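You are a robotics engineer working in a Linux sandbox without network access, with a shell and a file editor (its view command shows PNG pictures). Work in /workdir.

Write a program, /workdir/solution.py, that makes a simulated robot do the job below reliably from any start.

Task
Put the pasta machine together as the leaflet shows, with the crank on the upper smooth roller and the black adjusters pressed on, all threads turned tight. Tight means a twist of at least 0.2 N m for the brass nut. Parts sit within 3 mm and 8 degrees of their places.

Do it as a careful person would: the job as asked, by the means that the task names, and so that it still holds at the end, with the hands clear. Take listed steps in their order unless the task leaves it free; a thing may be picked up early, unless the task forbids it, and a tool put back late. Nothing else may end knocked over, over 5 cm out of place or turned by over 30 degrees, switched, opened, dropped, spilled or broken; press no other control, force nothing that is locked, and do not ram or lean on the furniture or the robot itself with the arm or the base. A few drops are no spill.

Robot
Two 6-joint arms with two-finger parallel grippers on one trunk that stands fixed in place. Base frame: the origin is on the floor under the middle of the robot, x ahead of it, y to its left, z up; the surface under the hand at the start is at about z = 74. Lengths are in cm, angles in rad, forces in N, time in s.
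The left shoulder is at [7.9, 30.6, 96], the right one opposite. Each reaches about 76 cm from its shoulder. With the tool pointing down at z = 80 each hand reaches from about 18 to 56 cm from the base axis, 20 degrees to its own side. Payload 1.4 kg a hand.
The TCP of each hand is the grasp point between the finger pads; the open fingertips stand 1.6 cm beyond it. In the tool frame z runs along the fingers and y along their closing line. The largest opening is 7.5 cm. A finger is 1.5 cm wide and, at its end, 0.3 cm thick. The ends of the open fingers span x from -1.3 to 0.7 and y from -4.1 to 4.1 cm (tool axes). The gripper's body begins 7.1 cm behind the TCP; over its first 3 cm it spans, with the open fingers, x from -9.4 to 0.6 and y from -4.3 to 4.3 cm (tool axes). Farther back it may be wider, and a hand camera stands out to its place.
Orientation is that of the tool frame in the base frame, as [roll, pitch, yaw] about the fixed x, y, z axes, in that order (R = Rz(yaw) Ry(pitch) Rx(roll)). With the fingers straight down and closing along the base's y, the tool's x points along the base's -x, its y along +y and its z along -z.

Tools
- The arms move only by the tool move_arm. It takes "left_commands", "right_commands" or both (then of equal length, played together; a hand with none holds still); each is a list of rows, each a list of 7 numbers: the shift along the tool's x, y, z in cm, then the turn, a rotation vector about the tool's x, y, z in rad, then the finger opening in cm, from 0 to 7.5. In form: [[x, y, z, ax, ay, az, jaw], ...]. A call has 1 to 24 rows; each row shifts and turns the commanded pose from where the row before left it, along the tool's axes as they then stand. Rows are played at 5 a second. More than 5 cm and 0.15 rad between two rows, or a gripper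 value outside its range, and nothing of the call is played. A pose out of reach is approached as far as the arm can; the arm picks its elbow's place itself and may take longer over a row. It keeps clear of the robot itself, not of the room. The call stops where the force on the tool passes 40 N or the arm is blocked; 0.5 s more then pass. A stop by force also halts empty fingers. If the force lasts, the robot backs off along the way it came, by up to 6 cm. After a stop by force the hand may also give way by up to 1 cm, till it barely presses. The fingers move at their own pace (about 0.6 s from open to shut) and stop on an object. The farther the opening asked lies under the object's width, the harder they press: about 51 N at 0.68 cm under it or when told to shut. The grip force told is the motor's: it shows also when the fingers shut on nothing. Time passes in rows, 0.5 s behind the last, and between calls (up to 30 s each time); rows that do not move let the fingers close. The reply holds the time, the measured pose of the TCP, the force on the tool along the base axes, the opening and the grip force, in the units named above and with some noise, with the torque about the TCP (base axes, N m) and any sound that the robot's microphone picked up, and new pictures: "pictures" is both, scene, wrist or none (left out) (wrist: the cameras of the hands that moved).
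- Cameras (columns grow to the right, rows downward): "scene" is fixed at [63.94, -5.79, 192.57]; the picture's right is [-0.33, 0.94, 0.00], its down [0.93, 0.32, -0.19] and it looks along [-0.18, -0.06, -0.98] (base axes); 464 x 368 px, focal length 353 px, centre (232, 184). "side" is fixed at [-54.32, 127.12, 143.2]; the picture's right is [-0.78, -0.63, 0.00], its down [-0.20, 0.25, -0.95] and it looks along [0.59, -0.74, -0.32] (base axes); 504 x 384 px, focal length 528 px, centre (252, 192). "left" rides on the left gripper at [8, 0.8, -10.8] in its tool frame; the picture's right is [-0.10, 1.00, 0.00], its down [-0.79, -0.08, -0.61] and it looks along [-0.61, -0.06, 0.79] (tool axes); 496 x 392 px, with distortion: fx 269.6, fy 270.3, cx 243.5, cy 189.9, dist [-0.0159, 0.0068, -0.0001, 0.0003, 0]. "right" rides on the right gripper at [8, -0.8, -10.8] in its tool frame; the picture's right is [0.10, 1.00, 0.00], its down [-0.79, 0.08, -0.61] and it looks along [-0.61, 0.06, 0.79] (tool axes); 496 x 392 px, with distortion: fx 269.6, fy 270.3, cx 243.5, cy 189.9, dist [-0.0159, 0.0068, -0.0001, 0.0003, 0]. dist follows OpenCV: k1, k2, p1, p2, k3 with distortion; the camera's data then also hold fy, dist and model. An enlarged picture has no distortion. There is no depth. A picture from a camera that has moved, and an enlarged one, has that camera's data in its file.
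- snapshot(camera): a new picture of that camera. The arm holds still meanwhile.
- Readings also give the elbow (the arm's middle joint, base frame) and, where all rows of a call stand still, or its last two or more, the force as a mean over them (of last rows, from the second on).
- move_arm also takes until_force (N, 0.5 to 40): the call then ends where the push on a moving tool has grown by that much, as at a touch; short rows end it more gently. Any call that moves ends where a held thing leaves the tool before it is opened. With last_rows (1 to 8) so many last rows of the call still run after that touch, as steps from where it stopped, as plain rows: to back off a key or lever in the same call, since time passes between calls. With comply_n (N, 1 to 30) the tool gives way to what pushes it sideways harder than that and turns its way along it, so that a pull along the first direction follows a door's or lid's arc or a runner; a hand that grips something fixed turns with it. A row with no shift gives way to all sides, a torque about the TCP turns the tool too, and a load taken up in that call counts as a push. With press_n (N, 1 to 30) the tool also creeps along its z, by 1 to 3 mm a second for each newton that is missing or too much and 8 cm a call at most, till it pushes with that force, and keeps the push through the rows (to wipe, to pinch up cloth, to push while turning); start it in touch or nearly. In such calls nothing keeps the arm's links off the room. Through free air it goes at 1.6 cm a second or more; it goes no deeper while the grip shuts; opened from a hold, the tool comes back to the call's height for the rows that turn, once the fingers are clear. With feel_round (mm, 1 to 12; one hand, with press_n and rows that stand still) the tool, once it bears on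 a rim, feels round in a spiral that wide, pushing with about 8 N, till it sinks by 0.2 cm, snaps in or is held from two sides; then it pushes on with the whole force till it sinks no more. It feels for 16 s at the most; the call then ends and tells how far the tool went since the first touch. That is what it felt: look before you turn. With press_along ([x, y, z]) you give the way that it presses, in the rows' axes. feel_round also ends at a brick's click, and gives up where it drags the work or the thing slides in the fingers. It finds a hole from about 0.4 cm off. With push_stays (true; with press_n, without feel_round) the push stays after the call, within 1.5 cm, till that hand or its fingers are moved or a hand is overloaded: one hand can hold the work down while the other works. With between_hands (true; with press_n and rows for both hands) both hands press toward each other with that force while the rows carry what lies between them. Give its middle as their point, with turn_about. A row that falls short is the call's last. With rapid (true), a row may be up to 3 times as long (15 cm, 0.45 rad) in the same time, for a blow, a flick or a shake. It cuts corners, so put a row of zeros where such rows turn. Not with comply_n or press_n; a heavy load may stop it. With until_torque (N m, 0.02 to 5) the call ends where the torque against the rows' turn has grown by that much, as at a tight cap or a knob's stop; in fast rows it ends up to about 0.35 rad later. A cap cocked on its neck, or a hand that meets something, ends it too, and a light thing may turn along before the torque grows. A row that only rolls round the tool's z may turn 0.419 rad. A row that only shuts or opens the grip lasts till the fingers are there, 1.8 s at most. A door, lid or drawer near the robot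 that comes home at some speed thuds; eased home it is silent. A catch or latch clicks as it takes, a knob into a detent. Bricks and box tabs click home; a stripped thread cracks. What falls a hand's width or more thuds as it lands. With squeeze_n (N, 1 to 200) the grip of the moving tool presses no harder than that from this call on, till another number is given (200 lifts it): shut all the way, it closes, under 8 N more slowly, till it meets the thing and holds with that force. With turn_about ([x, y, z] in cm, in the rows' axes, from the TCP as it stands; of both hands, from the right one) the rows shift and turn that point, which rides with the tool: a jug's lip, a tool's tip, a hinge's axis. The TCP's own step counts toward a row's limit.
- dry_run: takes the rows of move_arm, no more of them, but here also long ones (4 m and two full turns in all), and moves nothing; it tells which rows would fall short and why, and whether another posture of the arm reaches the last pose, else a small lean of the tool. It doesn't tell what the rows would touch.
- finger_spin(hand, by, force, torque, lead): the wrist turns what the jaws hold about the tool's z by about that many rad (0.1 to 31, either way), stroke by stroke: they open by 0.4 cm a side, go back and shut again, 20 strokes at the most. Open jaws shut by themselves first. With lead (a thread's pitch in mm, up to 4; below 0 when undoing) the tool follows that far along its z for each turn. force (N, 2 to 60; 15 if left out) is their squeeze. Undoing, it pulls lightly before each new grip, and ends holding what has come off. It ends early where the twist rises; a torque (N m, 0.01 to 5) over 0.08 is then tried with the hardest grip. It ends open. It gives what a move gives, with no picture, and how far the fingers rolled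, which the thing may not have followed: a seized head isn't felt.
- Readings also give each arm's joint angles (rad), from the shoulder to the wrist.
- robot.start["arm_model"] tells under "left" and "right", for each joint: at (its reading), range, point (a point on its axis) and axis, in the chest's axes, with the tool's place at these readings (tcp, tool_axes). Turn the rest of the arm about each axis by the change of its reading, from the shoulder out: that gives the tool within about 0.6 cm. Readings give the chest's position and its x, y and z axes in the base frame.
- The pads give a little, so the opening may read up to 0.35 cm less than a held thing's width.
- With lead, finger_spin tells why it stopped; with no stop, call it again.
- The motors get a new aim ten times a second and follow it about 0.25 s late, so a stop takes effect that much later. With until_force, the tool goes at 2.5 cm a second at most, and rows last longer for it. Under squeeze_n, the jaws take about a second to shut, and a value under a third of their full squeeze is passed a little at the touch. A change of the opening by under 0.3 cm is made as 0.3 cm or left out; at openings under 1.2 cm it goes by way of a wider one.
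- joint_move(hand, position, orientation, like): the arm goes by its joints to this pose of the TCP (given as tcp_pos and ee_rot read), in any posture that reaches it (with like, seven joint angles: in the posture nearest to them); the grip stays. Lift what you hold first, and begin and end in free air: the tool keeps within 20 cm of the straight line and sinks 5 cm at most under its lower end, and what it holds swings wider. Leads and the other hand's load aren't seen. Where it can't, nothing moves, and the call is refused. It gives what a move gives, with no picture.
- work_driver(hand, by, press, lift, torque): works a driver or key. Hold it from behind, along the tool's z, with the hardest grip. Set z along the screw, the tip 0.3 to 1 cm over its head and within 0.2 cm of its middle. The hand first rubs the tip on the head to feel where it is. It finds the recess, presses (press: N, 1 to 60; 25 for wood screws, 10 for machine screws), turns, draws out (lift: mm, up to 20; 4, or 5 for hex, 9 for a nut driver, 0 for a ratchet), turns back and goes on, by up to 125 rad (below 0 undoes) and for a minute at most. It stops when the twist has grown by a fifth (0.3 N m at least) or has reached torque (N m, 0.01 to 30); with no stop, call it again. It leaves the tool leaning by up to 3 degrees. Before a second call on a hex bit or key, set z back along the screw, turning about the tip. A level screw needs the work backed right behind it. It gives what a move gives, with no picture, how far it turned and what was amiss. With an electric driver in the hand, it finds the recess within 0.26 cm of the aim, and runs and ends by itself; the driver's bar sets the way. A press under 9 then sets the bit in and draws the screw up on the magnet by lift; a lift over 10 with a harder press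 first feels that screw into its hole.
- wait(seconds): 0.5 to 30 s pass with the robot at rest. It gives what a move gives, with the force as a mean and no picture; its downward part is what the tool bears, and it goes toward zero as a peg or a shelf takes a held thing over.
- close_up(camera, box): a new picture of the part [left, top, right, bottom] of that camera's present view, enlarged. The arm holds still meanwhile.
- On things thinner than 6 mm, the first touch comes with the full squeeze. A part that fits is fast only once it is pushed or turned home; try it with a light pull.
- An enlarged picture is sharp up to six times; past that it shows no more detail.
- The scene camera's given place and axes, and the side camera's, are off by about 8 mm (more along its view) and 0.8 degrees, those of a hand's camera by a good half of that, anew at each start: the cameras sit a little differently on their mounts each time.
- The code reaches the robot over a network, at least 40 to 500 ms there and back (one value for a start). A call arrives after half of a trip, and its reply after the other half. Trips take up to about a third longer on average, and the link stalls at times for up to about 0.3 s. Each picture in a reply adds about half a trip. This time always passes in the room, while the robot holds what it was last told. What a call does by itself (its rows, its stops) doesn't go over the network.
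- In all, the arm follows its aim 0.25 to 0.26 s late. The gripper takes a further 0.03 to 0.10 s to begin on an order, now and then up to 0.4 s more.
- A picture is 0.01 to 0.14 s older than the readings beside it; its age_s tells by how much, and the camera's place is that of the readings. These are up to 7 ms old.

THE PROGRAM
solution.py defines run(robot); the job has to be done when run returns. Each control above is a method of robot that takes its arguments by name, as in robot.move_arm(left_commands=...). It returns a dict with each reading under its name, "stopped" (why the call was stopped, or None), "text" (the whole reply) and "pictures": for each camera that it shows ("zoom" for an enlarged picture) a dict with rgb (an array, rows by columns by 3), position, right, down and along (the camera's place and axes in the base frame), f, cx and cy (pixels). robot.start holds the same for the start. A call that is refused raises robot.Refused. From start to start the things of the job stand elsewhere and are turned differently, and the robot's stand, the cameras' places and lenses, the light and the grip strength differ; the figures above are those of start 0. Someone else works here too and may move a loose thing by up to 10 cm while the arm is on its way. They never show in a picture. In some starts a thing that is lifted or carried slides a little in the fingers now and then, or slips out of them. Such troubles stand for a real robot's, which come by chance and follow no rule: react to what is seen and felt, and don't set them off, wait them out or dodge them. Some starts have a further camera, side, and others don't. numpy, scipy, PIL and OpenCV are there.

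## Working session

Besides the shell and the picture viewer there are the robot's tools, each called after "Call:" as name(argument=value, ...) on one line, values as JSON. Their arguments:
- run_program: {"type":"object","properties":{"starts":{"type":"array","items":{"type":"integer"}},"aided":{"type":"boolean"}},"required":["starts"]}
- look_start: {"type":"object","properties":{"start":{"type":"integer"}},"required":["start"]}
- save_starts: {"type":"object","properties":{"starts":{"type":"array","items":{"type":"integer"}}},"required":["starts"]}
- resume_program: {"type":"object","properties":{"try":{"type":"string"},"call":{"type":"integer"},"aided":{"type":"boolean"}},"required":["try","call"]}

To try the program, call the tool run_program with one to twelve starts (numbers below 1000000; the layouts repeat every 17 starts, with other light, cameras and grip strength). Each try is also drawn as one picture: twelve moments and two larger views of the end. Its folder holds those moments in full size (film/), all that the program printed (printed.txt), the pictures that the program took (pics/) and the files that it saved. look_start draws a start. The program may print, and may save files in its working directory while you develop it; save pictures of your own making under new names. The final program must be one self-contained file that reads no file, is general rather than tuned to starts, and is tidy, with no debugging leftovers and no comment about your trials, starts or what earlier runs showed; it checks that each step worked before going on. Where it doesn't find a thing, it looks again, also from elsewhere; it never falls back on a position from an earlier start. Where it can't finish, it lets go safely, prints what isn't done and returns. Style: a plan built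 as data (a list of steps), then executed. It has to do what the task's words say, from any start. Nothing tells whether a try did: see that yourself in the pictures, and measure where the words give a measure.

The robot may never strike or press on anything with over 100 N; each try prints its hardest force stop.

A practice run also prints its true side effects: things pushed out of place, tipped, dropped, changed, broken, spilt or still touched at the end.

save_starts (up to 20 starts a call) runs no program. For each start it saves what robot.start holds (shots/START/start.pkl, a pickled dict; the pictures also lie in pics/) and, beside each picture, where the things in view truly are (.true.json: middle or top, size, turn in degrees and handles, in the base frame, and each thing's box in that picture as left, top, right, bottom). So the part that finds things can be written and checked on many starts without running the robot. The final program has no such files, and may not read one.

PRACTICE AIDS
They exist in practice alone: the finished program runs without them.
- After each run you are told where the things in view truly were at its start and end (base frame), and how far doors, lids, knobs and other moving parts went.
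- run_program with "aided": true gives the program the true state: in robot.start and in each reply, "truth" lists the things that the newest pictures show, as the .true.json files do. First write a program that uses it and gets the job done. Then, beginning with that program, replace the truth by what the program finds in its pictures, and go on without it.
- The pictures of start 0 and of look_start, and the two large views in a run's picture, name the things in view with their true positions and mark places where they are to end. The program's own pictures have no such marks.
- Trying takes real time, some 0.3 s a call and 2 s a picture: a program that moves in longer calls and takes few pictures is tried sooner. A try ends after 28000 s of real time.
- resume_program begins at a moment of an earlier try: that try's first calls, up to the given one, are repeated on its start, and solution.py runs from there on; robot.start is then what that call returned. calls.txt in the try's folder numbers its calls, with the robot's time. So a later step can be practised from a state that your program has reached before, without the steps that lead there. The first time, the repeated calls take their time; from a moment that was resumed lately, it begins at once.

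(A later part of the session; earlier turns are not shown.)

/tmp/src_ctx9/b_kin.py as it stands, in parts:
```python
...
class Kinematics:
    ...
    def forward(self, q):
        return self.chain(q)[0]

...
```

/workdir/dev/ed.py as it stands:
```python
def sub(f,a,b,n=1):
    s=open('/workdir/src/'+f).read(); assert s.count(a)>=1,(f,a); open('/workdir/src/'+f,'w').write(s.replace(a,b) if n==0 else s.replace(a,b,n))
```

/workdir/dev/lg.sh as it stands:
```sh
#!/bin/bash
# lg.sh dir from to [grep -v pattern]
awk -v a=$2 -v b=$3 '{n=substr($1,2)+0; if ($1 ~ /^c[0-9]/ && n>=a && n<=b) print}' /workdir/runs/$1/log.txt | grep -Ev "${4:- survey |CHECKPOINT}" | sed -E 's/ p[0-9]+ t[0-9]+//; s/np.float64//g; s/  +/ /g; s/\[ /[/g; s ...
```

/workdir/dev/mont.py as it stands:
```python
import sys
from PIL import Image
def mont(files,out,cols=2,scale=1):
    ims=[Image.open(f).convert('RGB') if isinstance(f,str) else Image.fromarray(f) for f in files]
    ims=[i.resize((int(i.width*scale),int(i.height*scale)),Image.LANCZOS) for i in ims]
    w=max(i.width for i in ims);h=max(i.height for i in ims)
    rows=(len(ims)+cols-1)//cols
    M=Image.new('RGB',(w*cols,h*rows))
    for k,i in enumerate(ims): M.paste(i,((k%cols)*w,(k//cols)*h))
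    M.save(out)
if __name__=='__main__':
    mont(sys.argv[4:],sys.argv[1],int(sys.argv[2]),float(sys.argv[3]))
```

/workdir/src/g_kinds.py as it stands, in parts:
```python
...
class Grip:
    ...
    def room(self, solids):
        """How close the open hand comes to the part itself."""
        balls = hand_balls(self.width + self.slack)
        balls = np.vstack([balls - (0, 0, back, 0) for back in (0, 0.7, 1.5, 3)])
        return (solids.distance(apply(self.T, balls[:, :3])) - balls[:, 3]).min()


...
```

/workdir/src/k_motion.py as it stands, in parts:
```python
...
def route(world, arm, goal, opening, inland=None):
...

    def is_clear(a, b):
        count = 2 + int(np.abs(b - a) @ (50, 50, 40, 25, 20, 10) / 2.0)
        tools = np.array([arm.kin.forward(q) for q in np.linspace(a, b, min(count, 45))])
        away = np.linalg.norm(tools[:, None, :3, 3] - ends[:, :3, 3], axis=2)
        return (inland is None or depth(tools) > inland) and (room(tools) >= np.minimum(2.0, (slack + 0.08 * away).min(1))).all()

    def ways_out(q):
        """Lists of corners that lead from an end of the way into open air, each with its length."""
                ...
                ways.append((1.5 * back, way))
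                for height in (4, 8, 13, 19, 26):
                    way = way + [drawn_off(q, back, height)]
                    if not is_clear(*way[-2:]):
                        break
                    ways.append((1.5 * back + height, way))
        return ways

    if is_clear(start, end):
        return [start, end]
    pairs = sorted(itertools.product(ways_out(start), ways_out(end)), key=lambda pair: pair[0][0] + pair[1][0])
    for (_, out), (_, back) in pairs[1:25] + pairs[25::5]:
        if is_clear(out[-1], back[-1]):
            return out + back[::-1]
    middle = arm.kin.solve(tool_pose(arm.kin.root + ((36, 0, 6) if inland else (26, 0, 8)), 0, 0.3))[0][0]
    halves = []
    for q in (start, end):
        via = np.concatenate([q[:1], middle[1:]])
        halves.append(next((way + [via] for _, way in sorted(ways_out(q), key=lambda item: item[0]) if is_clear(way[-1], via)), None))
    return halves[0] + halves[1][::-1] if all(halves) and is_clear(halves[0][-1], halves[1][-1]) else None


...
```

View /tmp/m.jpg

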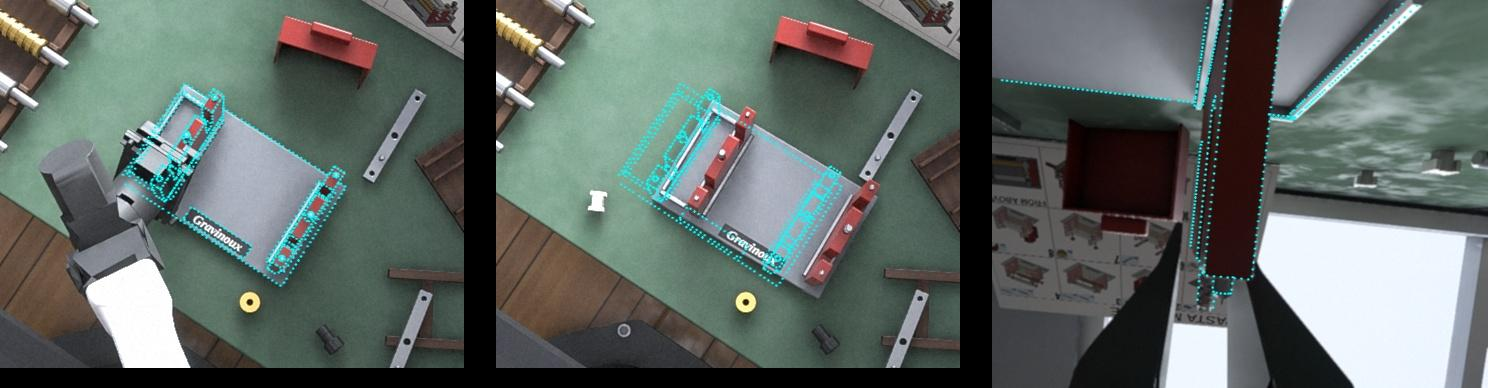

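```bash
cd /workdir/dev; python3 - <<'E'
from ed import sub
sub('k_motion.py',"""    def is_clear(a, b):
        count = 2 + int(np.abs(b - a) @ (50, 50, 40, 25, 20, 10) / 2.0)
        tools = np.array([arm.kin.forward(q) for q in np.linspace(a, b, min(count, 45))])
        away = np.linalg.norm(tools[:, None, :3, 3] - ends[:, :3, 3], axis=2)
        return (inland is None or depth(tools) > inland) and (room(tools) >= np.minimum(2.0, (slack + 0.08 * away).min(1))).all()
""","""    def is_clear(a, b, gain=0.08):
        \"\"\"Whether a straight piece has room, which has to grow by gain with the distance from the way's ends.\"\"\"
        length = np.abs(b - a) @ (50, 50, 40, 25, 20, 10)
        fine = np.array([d / length for d in (0.35, 0.7, 1.1, 1.6, 2.8, 4.5) if d < length / 2])
        shares = np.concatenate([np.linspace(0, 1, min(2 + int(length / 2), 45)), fine, 1 - fine])
        tools = np.array([arm.kin.forward(a + s * (b - a)) for s in shares])
        away = np.linalg.norm(tools[:, None, :3, 3] - ends[:, :3, 3], axis=2)
        return (inland is None or depth(tools) > inland) and (room(tools) >= np.minimum(2.0, (slack + gain * away).min(1))).all()
""")
sub('k_motion.py',"""    if is_clear(start, end):
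        return [start, end]
    pairs = sorted(itertools.product(ways_out(start), ways_out(end)), key=lambda pair: pair[0][0] + pair[1][0])
    for (_, out), (_, back) in pairs[1:25] + pairs[25::5]:
        if is_clear(out[-1], back[-1]):
            return out + back[::-1]
""","""    if is_clear(start, end, 0.4):
        return [start, end]
    pairs = sorted(itertools.product(ways_out(start), ways_out(end)), key=lambda pair: pair[0][0] + pair[1][0])
    for gain, ((_, out), (_, back)) in itertools.product((0.4, 0.08), pairs[:25] + pairs[25::5]):
        if is_clear(out[-1], back[-1], gain):
            return out + back[::-1]
""")
E
cd ..; grep -E "TROUBLE|LOST|TEXT|POOR|STEP" runs/050_start98/log.txt | cut -c1-150 | sed -n 5,40p; grep -n "survey slide block" runs/050_start98/log.txt | sed 's/np.float64//g' | cut -c1-200 | head -12
```

```text
c121 p48 t229 STEP fit the side frame at the crank end
c144 p53 t273 STEP fit the side frame at the guard end
c168 p60 t312 STEP fit the lower smooth roller
c186 p64 t349 STEP fit the lower ribbed roller
c192 p65 t362 TEXT ['stopped in row 9 (left hand): the held thing left the tool; the commanded pose is now the measured one'] None
c193 p65 t363 LOST ribbed roller [50.37 33.52 80.44]
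c193 p65 t363 TROUBLE the ribbed roller slipped out of the fingers 
c210 p77 t373 STEP fit the lower ribbed roller
c230 p81 t420 STEP fit the upper smooth roller
c251 p86 t456 STEP fit the upper ribbed roller
c268 p90 t488 STEP fit the rear slide block at the guard end
c305 p98 t573 STEP fit the rear slide block at the crank end
c340 p106 t659 STEP fit the front slide block at the guard end
c372 p113 t733 STEP fit the front slide block at the crank end
c382 p114 t757 TROUBLE the fingers missed the slide block 
c399 p126 t768 STEP fit the front slide block at the crank end
c402 p127 t784 TROUBLE no hand can get at the slide block 
c457 p167 t857 STEP fit the front slide block at the crank end
c534 p217 t976 TROUBLE no slide block is in sight 
c588 p257 t1043 STEP fit the front slide block at the crank end
c665 p307 t1165 TROUBLE no slide block is in sight 
c719 p347 t1227 STEP fit the front slide block at the crank end
c794 p397 t1344 TROUBLE no slide block is in sight 
c848 p437 t1406 STEP fit the front slide block at the crank end
c924 p487 t1520 TROUBLE no slide block is in sight 
c977 p527 t1579 STEP fit the front slide block at the crank end
c1056 p577 t1701 TROUBLE no slide block is in sight 
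c1109 p617 t1764 STEP fit the front slide block at the crank end
c1185 p667 t1886 TROUBLE no slide block is in sight 
9:c16 p12 t8 survey slide block [([66.2, -8.9, 74.9], 0, (0.87)), ([68.8, 4.5, 74.9], 106, (0.87)), ([64.2, 9.0, 74.9], 171, (0.79)), ([71.6, -5.3, 74.9], 148, (0.77))]
58:c108 p44 t188 survey slide block [([68.0, -7.7, 74.8], 0, (0.87)), ([70.5, 5.7, 74.8], 107, (0.83)), ([73.4, -4.0, 74.8], 147, (0.83)), ([65.8, 10.2, 74.8], -5, (0.79))]
143:c210 p77 t373 survey slide block [([68.0, -7.6, 74.9], 0, (0.86)), ([73.3, -4.0, 74.9], 147, (0.83)), ([70.5, 5.8, 74.9], 107, (0.83)), ([65.7, 10.2, 74.9], 172, (0.8))]
279:c399 p126 t768 survey slide block [([78.8, -10.0, 74.9], 158, (0.61))]
296:c417 p139 t794 survey slide block []
309:c431 p151 t806 survey slide block []
322:c445 p163 t819 survey slide block []
341:c472 p179 t866 survey slide block []
354:c486 p191 t878 survey slide block []
367:c500 p203 t891 survey slide block []
414:c549 p229 t985 survey slide block []
427:c563 p241 t996 survey slide block []
```

```bash
cd /workdir; bash dev/lg.sh 050_start98 372 402 | cut -c1-200 | grep -v survey; python3 dev/mont.py /tmp/m.jpg 3 1.0 $(ls runs/050_start98/ov/03[78]*.jpg runs/050_start98/ov/040*.jpg | tail -3); ls runs/050_start98/ov/03[78]*.jpg runs/050_start98/ov/040*.jpg | tail -3; grep -E "thing slide block|pick|held slide" runs/050_start98/log.txt | cut -c1-150 | sed -n 8,60p | grep block
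```

```text
c372 measure slide block support .78 seen 121 [-.01 0. .04] [.02 -.27 -.08]
c372 STEP fit the front slide block at the crank end
c376 rivals [((.9), (1.0), .0, 0)]
c376 thing slide block score .90 [.1 -.1 -.01] turn 1.7 [73.4 -4.05 74.88]
c376 pick right slide block off .18 1.7 room .31 margin .22
c382 TROUBLE the fingers missed the slide block 
c399 sight None support .81 seen 915 strain 1.5 [.08 -.08 0.] [-0. .02 -.03]
c399 STEP fit the front slide block at the crank end
c402 rivals [((.3), (.67), .0, 0), ((.42), (1.0), .0, 0), ((.36), (1.0), .0, 0), ((.33), (.87), .0, 1), ((.43), (.95), .0, 1), ((.45), (.58), .0, 2), ((.37), (.69), .0, 2), ((.21), (.11), .0, 3), ((.3
c402 thing slide block score .54 [-.18 -.85 .25] turn 116.5 [78.64 -10.89 75.14]
c402 TROUBLE no hand can get at the slide block 
runs/050_start98/ov/0372_measure.jpg
runs/050_start98/ov/0376_slide_block.jpg
runs/050_start98/ov/0402_slide_block.jpg
c272 p91 t509 thing slide block score 0.76 [-0.05 -0.06 -0.  ] turn 0.6 [67.9  -7.69 74.88]
c272 p91 t509 pick right slide block off 0.07 0.6 room 0.69 margin 0.65
c277 p92 t516 held slide block support 0.77 seen 111 [0.02 0.01 0.02] [ 0.07 -0.72  0.03] width 1.78
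c279 p93 t523 held slide block support 0.75 seen 105 [-0.    0.    0.01] [ 0.06 -0.08 -0.02] width 1.78
c288 p94 t542 thing slide block score 0.94 [ 0.08 -0.08  0.01] turn 2.8 [41.26 19.71 74.91]
c288 p94 t542 pick left slide block off 0.11 2.8 room 0.99 margin 0.67
c293 p95 t550 held slide block support 0.86 seen 146 [-0.06 -0.07  0.01] [ 0.34 -0.76 -0.2 ] width 2.3
c295 p96 t555 held slide block support 0.93 seen 121 [ 0.01 -0.    0.01] [-0.01 -0.02  0.01] width 2.3
c297 p97 t558 held slide block support 0.89 seen 95 [-0.   -0.   -0.01] [-0.04 -0.15  0.02] width 2.3
c297 p97 t558 held slide block support 0.76 seen 116 [ 0.07  0.04 -0.01] [0.03 0.24 0.07] width 2.3
c307 p99 t590 thing slide block score 0.78 [-0.05  0.09 -0.09] turn 1.2 [65.67 10.34 74.79]
c307 p99 t590 pick left slide block off 0.13 1.2 room 0.69 margin 0.54
c313 p100 t600 held slide block support 0.77 seen 142 [-0.15 -0.07 -0.1 ] [ 0.14 -0.02 -0.42] width 1.79
c316 p101 t607 held slide block support 0.74 seen 141 [-0.01 -0.    0.01] [-0.   -0.15 -0.04] width 1.79
c323 p102 t629 thing slide block score 0.88 [ 0.21 -0.02 -0.06] turn 1.3 [50.53 48.2  74.83]
c323 p102 t629 pick left slide block off 0.26 1.3 room 0.86 margin 0.80
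c328 p103 t636 held slide block support 0.89 seen 146 [ 0.09 -0.09  0.05] [-0.27  0.25  0.07] width 2.27
c330 p104 t642 held slide block support 0.86 seen 137 [ 0.01 -0.01  0.01] [-0.06 -0.12  0.04] width 2.27
c333 p105 t648 held slide block support 0.85 seen 87 [-0.01 -0.   -0.01] [-0.01 -0.08  0.  ] width 2.27
c333 p105 t648 held slide block support 0.74 seen 64 [-0.1   0.02  0.03] [0.09 0.16 0.01] width 2.27
c342 p107 t677 thing slide block score 0.73 [-0.09  0.2  -0.06] turn 0.8 [70.38  5.98 74.82]
c342 p107 t677 pick left slide block off 0.22 0.8 room 0.48 margin 0.51
c347 p108 t685 held slide block support 0.48 seen 103 [-0.56 -0.09 -0.38] [ 0.56 -1.   -0.23] width 1.84
c347 p108 t685 held slide block support 0.71 seen 144 [ 0.09 -0.25 -0.13] [3.21 1.51 1.47] width 1.84
c350 p109 t692 held slide block support 0.64 seen 146 [ 0.03 -0.01  0.01] [ 0.02 -0.01 -0.02] width 1.82
c357 p110 t707 thing slide block score 0.95 [ 0.37  0.15 -0.05] turn 2.6 [50.88 48.25 74.86]
c357 p110 t707 pick left slide block off 0.41 2.6 room 1.00 margin 0.71
c363 p111 t716 held slide block support 0.90 seen 155 [ 0.01 -0.08  0.06] [ 0.2   0.32 -0.26] width 2.27
c365 p112 t721 held slide block support 0.89 seen 118 [ 0.  0. -0.] [-0.16 -0.05  0.07] width 2.27
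c376 p114 t747 thing slide block score 0.90 [ 0.1  -0.1  -0.01] turn 1.7 [73.4  -4.05 74.88]
c376 p114 t747 pick right slide block off 0.18 1.7 room 0.31 margin 0.22
c402 p127 t784 thing slide block score 0.54 [-0.18 -0.85  0.25] turn 116.5 [ 78.64 -10.89  75.14]
```

View /tmp/m.jpg

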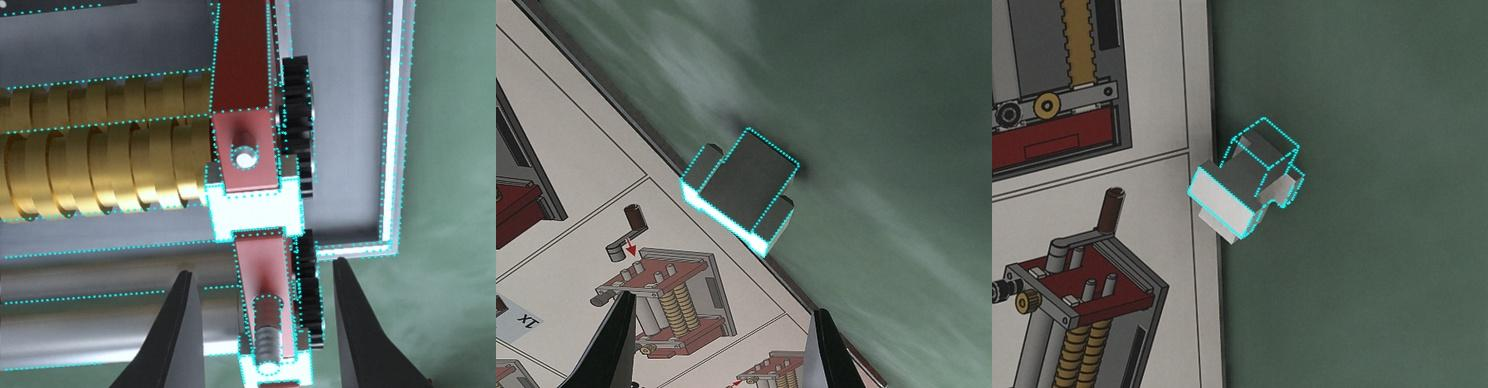

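```bash
cd /workdir; wc -l src/*.py; ls runs | tail -12; ls dev
```

```text
    86 src/a_geom.py
    87 src/b_kin.py
   177 src/c_shape.py
    48 src/c_tground.py
   119 src/d_parts.py
    44 src/d_tool.py
   351 src/e_view.py
   234 src/f_find.py
   124 src/g_kinds.py
   113 src/h_calib.py
   226 src/i_arm.py
   370 src/j_world.py
   220 src/k_motion.py
   188 src/l_plan.py
   184 src/m_handle.py
   384 src/m_seat.py
   112 src/m_thread.py
    73 src/m_tpress.py
   128 src/n_job.py
   100 src/o_run.py
  3368 total
048_start90
048_start91
048_start92
048_start93
049_start91
050_start94
050_start95
050_start96
050_start97
050_start98
050_start99
051_start94
build.py
data
drops.py
ed.py
lg.sh
lib.py
log.sh
mont.py
q_.py
rig.py
t_aside.py
t_berth.py
t_cal.py
t_d.py
t_dbg.py
t_final.py
t_fric.py
t_gear.py
t_in.py
t_pin.py
t_plan.py
t_rest.py
t_self.py
t_show.py
t_survey.py
t_sv.py
t_taps.py
t_taps2.py
t_tp.py
trace.py
```

```bash
cd /workdir; cat src/l_plan.py
```

```text
# ---------------------------------------------------------------- choosing hands, grips and places to regrip

STAND_OFF, RELEASE = 4.5, 0.6


class Station:
    """A place of a part, the way by which it comes or leaves, and what each hand's grips cost there.

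    With a holder, the only grip is the one that this arm has on the part."""

    def __init__(self, world, thing, T, way=(0, 0, 2.5), final=False, watched=False, most_lean=math.pi, holder=None, fee=0.0):
        kind = thing.kind
        self.world, self.thing, self.way, self.final, self.watched, self.fee = world, thing, np.array(way, float), final, watched, fee
        self.grips = [Grip(inv(holder.grasp), holder.width, holder.gripped.slack, 0.0, holder.gripped.poor, None)] if holder else kind.grips
        self.poses = T @ kind.twins[::max(1, len(kind.twins) // 36)]
        self.tools = self.poses[:, None] @ np.array([g.T for g in self.grips])
        flat = self.tools.reshape(-1, 4, 4)
        lean = np.arccos(np.clip(-flat[:, :3, 2] @ unit(way), -1, 1))
        self.openings = np.array([g.width + (RELEASE if final else g.slack) for g in self.grips])
        openings = np.tile(self.openings, len(self.poses))
        self.costs = np.full((2, len(flat)), np.inf)
        for h, arm in enumerate(world.arms.values()):
            chosen, margin = np.flatnonzero((flat[:, 2, 2] < 0.1) & (lean < most_lean) & (holder in (None, arm))), np.inf
            chosen = chosen[arm.lowest(flat[chosen], openings[chosen]) > world.level + 0.05]
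            if watched:
                chosen = chosen[world.shows_machine(arm, flat[chosen] + pose(way) - np.eye(4))]
            for stage in (np.eye(4), shift(z=-STAND_OFF), None):
                tools = flat[chosen] + pose(way) - np.eye(4) if stage is None else flat[chosen] @ stage
                q, here, _ = arm.kin.solve(tools)
                margin = np.minimum(margin, here)
                good = margin > 0.02
                chosen, margin, q = chosen[good], margin[good], q[good]
            stretch = np.maximum(0, 1.15 - q[:, 2]) ** 2 * (40 if final else 10)
            grazing = np.maximum(0, 0.42 - flat[chosen, 2, :3] @ unit(arm.mount[:3, 3])) ** 2 * 20 * kind.shape.radius * watched
            self.costs[h, chosen] = 0.35 / (margin + 0.02) + 0.6 * (q[:, 4] - QUARTER) ** 2 + 0.6 * lean[chosen] ** 2 + stretch + grazing
            for tool in [tool for hand, tool in world.letdowns if hand is arm]:
                unlike = np.linalg.norm(flat[:, :3, 3] - tool[:3, 3], axis=1) / 2 + np.linalg.norm(flat[:, :3, :3] - tool[:3, :3], axis=(1, 2))
                self.costs[h] += 8 * np.exp(-unlike ** 2)
        self.costs = self.costs.reshape(2, *self.tools.shape[:2]) + [np.inf if final and g.poor else 0 for g in self.grips]
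        self.checked = np.zeros(self.costs.shape, bool)

    @property
    def best(self):
        """The cost of each hand and grip, with the part in its handiest turn."""
        return self.costs.min(1).ravel()

    def check(self, solids, entries):
        """Adds the price of tight room, or rules out what would touch something, for (hand, twin, grip) entries."""
        for h, opening in {(h, self.openings[g]) for h, _, g in entries}:
            t, g = np.array([(t, g) for hand, t, g in entries if hand == h and self.openings[g] == opening]).T
            tools, arm = self.tools[t, g], self.world.arms[HANDS[h]]
            room = clearance(self.world, arm, tools, opening, solids)
            free = np.flatnonzero(room > 0.03)
            for share in (0.25, 0.6, 1.0) * bool(len(free)):
                backed, lifted = tools[free] @ shift(z=-share * STAND_OFF), tools[free] + pose(share * self.way) - np.eye(4)
                room[free] = np.minimum.reduce([room[free], clearance(self.world, arm, backed, opening, solids),
                                                clearance(self.world, arm, lifted, opening - RELEASE, solids)])
            self.costs[h, t, g] += np.where(room > 0.03, 0.6 / (np.maximum(room, 0) + 0.1), np.inf)
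            self.checked[h, t, g] = True

    def confirm(self, solids, column):
        """Checks one hand and grip; tells whether its cost stands."""
        h, g = divmod(column, len(self.grips))
        t = self.costs[h, :, g].argmin()
        if self.checked[h, t, g]:
            above = lambda T: moved(T, self.way)
            if self.watched and not self.world.sees_machine(self.world.arms[HANDS[h]], above(self.tools[t, g]), self.thing.shape,
                                                            above(self.poses[t]), self.grips[g].width):
                self.costs[h, t, g] = np.inf
            return bool(np.isfinite(self.costs[h, t, g]))
        open_ones = np.argwhere(np.isfinite(self.costs) & ~self.checked)
        order = np.argsort(self.costs[tuple(open_ones.T)] - 100 * ((open_ones[:, 0] == h) & (open_ones[:, 2] == g)))
        self.check(solids, open_ones[order[:40]].tolist())
        return False

    def is_open(self, solids):
        """Whether any grip works here."""
        while np.isfinite(self.best.min()):
            if self.confirm(solids, self.best.argmin()):
                return True
        return False

    def choice(self, column):
        """The arm, the part's pose and the grip."""
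        h, g = divmod(column, len(self.grips))
        return self.world.arms[HANDS[h]], self.poses[self.costs[h, :, g].argmin()], self.grips[g]


class Floor(Chart):
    """For each point of the table, how far it is from all that stands there and from the table's edge."""

    def __init__(self, world, placed, reserved=()):
        free = np.zeros(self.SIZE, np.uint8)
        self.paint(free, world.outline, 1)
        for points in [apply(T, hull) for shape, T in placed for hull in shape.hulls] + list(reserved):
            self.paint(free, points, 0)
        self.free = ndimage.distance_transform_edt(free) * self.CELL

    def room(self, points):
        return self.read(self.free, points)


def free_spots(world, thing, spared=(), **options):
    """Stations on free patches of the table, in each way of resting and in many headings."""
    floor = Floor(world, world.placed([thing]), spared)
    grid = np.array([(x, y, 0) for x in np.arange(23, 60, 1.5) for y in np.arange(-48, 48.1, 1.5)])
    areas = np.digitize(grid[:, 1], (-25, -10, 0, 10, 25)) + 6 * (grid[:, 0] > 42)
    reach = np.min([np.linalg.norm(grid[:, :2] - arm.kin.root[:2], axis=1) for arm in world.arms.values()], 0)
    brink = 0.12 * np.maximum(0, 9 + 0.6 * thing.shape.radius - world.inland(grid)) ** 2
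    spots = []
    usual = [rest for k, rest in enumerate(thing.kind.rests) if not (k and rest.fee)]
    for rest in usual if thing.kind.rest_of(thing.T) in usual else thing.kind.rests:
        for yaw in np.arange(max(1, round(rest.turns / DEG / 30))) * 30 * DEG:
            T = turn(EZ, yaw) @ rest.down
            T = moved(T, (*-apply(T, thing.shape.centre)[:2], world.level))
            room = floor.room(grid[:, None] + apply(T, thing.shape.outline)).min(1)
            fees = np.where(room > 1.6, 4 / np.minimum(room + 1e-3, 6) + 0.03 * np.abs(reach - 38) + brink, np.inf)
            for area in range(12):
                k = np.where(areas == area, fees, np.inf).argmin()
                if areas[k] == area and np.isfinite(fees[k]):
                    spots.append(Station(world, thing, moved(T, grid[k]), fee=fees[k] + rest.fee, **options))
    return spots


def cheapest_chain(start, spots, goals, solids, hop=5.0):
    """Hops (from, column, to) that take a part from the start to a goal, by way of spots on the table if need be."""
    prices = np.tile([g.cost for g in start.grips], 2)
    stations = spots + goals
    table = np.array([s.best for s in stations])
    fees = np.array([s.fee for s in stations]) + hop
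    for _ in range(400):
        leave, trail, best = (start.best + prices)[None], [], (np.inf, None)
        for _ in range(4 if spots else 1):
            origin, cheapest = leave.argmin(0), leave.min(0)
            arrive = table + cheapest + fees[:, None]
            trail.append((origin, arrive.argmin(1)))
            total = arrive.min(1)
            k = len(spots) + total[len(spots):].argmin()
            if total[k] < best[0]:
                best = (total[k], k, len(trail))
            leave = total[:len(spots), None] + table[:len(spots)] + prices
        if best[1] is None:
            return None
        chain, k = [], best[1]
        for depth in reversed(range(best[2])):
            column = trail[depth][1][k]
            before = trail[depth][0][column]
            chain.insert(0, (stations[before] if depth else start, column, stations[k]))
            k = before
        sure = [s.confirm(solids, column) for a, column, b in chain for s in (a, b)]
        if all(sure):
            return chain
        for _, _, s in chain:
            table[stations.index(s)] = s.best
    return None


def plan_move(world, thing, goals, spared=()):
    """The hops for a loose thing; goals of None stands for any free spot."""
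    solids = world.obstacles([thing])
    start = Station(world, thing, thing.T)
    if not start.is_open(solids):
        return None
    if goals is None:
        return cheapest_chain(start, [], free_spots(world, thing, world.reserved() + list(spared)), solids)
    return cheapest_chain(start, [], goals, solids) or cheapest_chain(start, free_spots(world, thing), goals, solids)


def handiest(stations, solids):
    """The part's pose at the cheapest open one of these stations, or None."""
    while stations:
        station = min(stations, key=lambda s: s.best.min() + s.fee)
        if not np.isfinite(station.best.min()):
            break
        if station.confirm(solids, station.best.argmin()):
            return station.choice(station.best.argmin())[1]
    return None


def blocker_of(world, thing):
    """A part that keeps the hands from this one, or None."""
    near = sorted((t for t in world.loose() if t is not thing and t.kind.grips and t.shifts < 3), key=lambda t: np.linalg.norm(t.centre - thing.centre))
    is_open = lambda t, gone: Station(world, t, t.T).is_open(world.obstacles([t, *gone]))
    for count in (1, 2, 3):
        for group in itertools.combinations(near[:5], count):
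            if is_open(thing, group):
                return next((t for t in group if is_open(t, ())), None)
    return None
```

```bash
cd /workdir; cat src/m_handle.py
```

```text
# ---------------------------------------------------------------- picking up and putting down

def look_at_held(world, arm, grasps=None, freedom=1.0, view=None):
    """Finds how the held thing sits in the fingers, searching more widely if it has slid."""
    view = view or world.close_up(arm, apply(arm.tool @ arm.grasp, arm.held.shape.corners), 1.5)
    poses, fits = [arm.tool @ grasp for grasp in grasps or [arm.grasp]], []
    for scale in (freedom, 3.0):
        cov = spread(scale * np.array([0.25, 0.1, 0.25]), scale * np.array([2.0, 4.0, 2.0]), arm.tool)
        fits.append(world.sight_held(arm, view, poses, cov, arm.tool[:3, 3]))
        if fits[0].support > 0.62:
            break
    best = fits[-1] if fits[-1].support > fits[0].support + 0.06 else fits[0]
    if best.support > 0.35:
        arm.hold = inv(view.T) @ best.T
    return best.support


def refute(world, thing):
    world.forget(thing)
    world.refuted += [(thing.kind, thing.sighted_at), (thing.kind, thing.centre)]


def confirm_thing(world, arm, thing):
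    """Places a loose thing anew by a hand's camera, or else strikes it out."""
    if not world.sight_thing(arm, thing):
        refute(world, thing)
        raise Trouble(f"the {thing.kind.name} is not where it was")


def arm_beside(world, point):
    """The arm on whose side a point lies, with the other one out of its way."""
    return use(world, min(world.arms.values(), key=lambda arm: np.linalg.norm(arm.kin.root - point)))


def search_closely(world, kind):
    """Looks for a missing part with the hands' cameras: in and round the machine, where one fell, and then all over the table."""
    patch = np.array([(x, y, 1.0) for x in np.linspace(-7, 7, 6) for y in np.linspace(-7, 7, 6)])
    places = [apply(world.machine, (x, 0, 1.2)) for x in (0, 0, -13, 13)] + world.drops.get(kind, [])[-1:]
    for place in places + [(x, y, world.level) for y in (-40, -20, 0, 20, 40) for x in (38, 58)]:
        points = patch + place
        if world.on_table(points.mean(0)):
            arm = arm_beside(world, points.mean(0))
            look_from_elsewhere(world, arm, points[world.obstacles().distance(points) > 0.3])
            if world.scan(arm, kind, points.mean(0)):
                return


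def close_fingers(arm, width):
    jaws = [width + 0.25, width - 0.2, 0.0, 0.0] if width > 1.2 else [0.0, 0.0]
    arm.jaw = 0.0
    arm.play([[0, 0, 0, 0, 0, 0, min(jaw, WIDEST)] for jaw in jaws])


def pick(world, arm, thing, T, grip):
    """Takes a loose thing; gives False, with the hand still empty, if another grip is due.

    A grip that comes to nothing stays on the list of letdowns, which makes it dearer from then on."""
    kind, planned = thing.kind, T @ grip.T
    world.letdowns.append((arm, planned))
    try:
        travel(world, arm, planned @ shift(z=-STAND_OFF), grip.width + grip.slack, rest=2)
    except NoWay:
        return False
    confirm_thing(world, arm, thing)
    T = kind.twin_nearest(thing.T, T)
    tool = T @ grip.T
    distance, angle = gap(tool, planned)
    room = clearance(world, arm, tool, grip.width + grip.slack, world.obstacles([thing]))[0]
    trace("pick", arm.hand, kind.name, "off %.2f %.1f room %.2f margin %.2f" % (distance, angle / DEG, room, arm.kin.margin(tool)[0]))
    if distance > 1.5 or angle > 12 * DEG:
        world.letdowns.pop()
        return False
    if arm.kin.margin(tool)[0] < 0 or room < -0.1:
        return False
    arm.reach(tool @ shift(z=-2.2), 0.25)
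    if np.linalg.norm(arm.miss(tool @ shift(z=-2.2))) > 0.8:
        return False
    arm.reach(tool, 0.2, tries=2)
    slip = inv(arm.tool) @ tool
    slip = pose(slip[:3, 3] * (1, 0, 1), rot(rotvec(slip) * EY))
    close_fingers(arm, grip.width)
    if arm.width < max(0.25, 0.6 * grip.width - 0.2) or arm.width > grip.width + 1.2:
        let_go(world, arm, grip.width + grip.slack + 0.5)
        raise Trouble(f"the fingers missed the {kind.name}")
    world.letdowns.pop()
    grasps = [slip @ inv(grip.settled), slip @ inv(grip.T)]
    arm.held, arm.hold, arm.load, arm.gripped = thing, inv(arm.mount) @ grasps[0], kind.weight, grip
    arm.glide(moved(arm.tool, (0, 0, 2.8)), 0.9, rest=2)
    check_hold(world, arm)
    if look_at_held(world, arm, grasps[:1 + grip.poor]) < 0.4:
        trace("POOR VIEW OF HELD")
    return True


class Slipped(Trouble):
    """A part has left the fingers."""


def lose(world, arm):
    """Notes that the held thing has fallen; gives its name."""
    thing, arm.held, arm.load = arm.held, None, 0.0
    trace("LOST", thing.kind.name, apply(arm.tool @ arm.grasp, thing.shape.centre))
    world.forget(thing)
    world.fallen.add(thing.kind)
    world.drops.setdefault(thing.kind, []).append((*arm.tool[:2, 3], world.level))
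    return thing.kind.name


def check_hold(world, arm):
    if arm.held and arm.width < 0.25:
        raise Slipped(f"the {lose(world, arm)} slipped out of the fingers")


def let_go(world, arm, opening):
    """Takes the strain off the arm, opens the fingers and draws them straight back."""
    arm.relax()
    arm.held, arm.load = None, 0.0
    arm.grip(opening)
    arm.glide(arm.tool @ shift(z=-STAND_OFF), 1.2, free=False)


def put_down(world, arm, T):
    """Stands the held thing on the table, at T or a twin of it."""
    thing = arm.held
    tools = T @ thing.kind.twins @ inv(arm.grasp)
    room = np.minimum(arm.kin.margin(tools), 0.3) - 0.1 * np.arccos(-tools[:, 2, 2].clip(-1, 1))
    tool = thing.kind.twin_nearest(T, T) @ inv(arm.grasp) if arm.kin.margin(T @ inv(arm.grasp))[0] > 0.02 else tools[room.argmax()]
    travel(world, arm, moved(tool, (0, 0, 2.5)))
    check_hold(world, arm)
    look_at_held(world, arm, freedom=0.5)
    tool = thing.kind.twin_nearest(T, tool @ arm.grasp) @ inv(arm.grasp)
    arm.glide(moved(tool, (0, 0, 0.5)), 1.0)
    arm.load = 0.0
    arm.glide(moved(tool, (0, 0, -0.45)), 0.35, free=False, rest=2)
    landed = arm.tool @ arm.grasp
    trace("put", thing.kind.name, landed[:3, 3] - T[:3, 3])
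    thing.T, thing.cov = moved(landed, (0, 0, world.level - apply(landed, thing.shape.corners)[:, 2].min())), spread((0.2, 0.2, 0.1), 2)
    thing.fell, thing.score = False, 1.0
    let_go(world, arm, arm.width + max(1.0, arm.gripped.slack))


def put_away(world, arm):
    """Stands the held thing on any free spot, or else back where it was taken from."""
    for spared in (world.reserved(), ()):
        T = handiest(free_spots(world, arm.held, spared, holder=arm), world.obstacles())
        if T is not None:
            break
    put_down(world, use(world, arm), arm.held.T if T is None else T)


def use(world, arm):
    """Gets the other arm out of the way."""
    park(world, arm.partner)
    return arm


def set_aside(world, thing, spared=()):
    """Moves a loose part to a free spot within easy reach, after any that are in the way."""
    thing.shifts += 1
    for _ in range(6):
        chain = plan_move(world, thing, None, spared)
        if chain is None:
            make_room(world, [thing])
            continue
        start, column, spot = chain[0]
        arm, T, grip = start.choice(column)
        if pick(world, use(world, arm), thing, T, grip):
            return put_down(world, arm, spot.choice(column)[1])
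    raise Trouble(f"no grip works for the {thing.kind.name}")


def make_room(world, things):
    """Takes away a part that keeps the hands from one of these; a doubtful one is first looked at from close by."""
    for thing in things:
        if not thing.examined and (thing.fell or thing.score < 0.75):
            thing.examined, arm = True, arm_beside(world, thing.centre)
            look_from_elsewhere(world, arm, apply(thing.T, thing.shape.outline), [thing])
            return confirm_thing(world, arm, thing)
        blocker = blocker_of(world, thing)
        if blocker:
            return set_aside(world, blocker, [thing.centre + [(x, y, 0) for x in (-16, 8) for y in (-12, 12)]])
    for thing in [t for t in things if t.score < 0.7]:
        refute(world, thing)
    raise Trouble(f"no hand can get at the {things[0].kind.name}")
```

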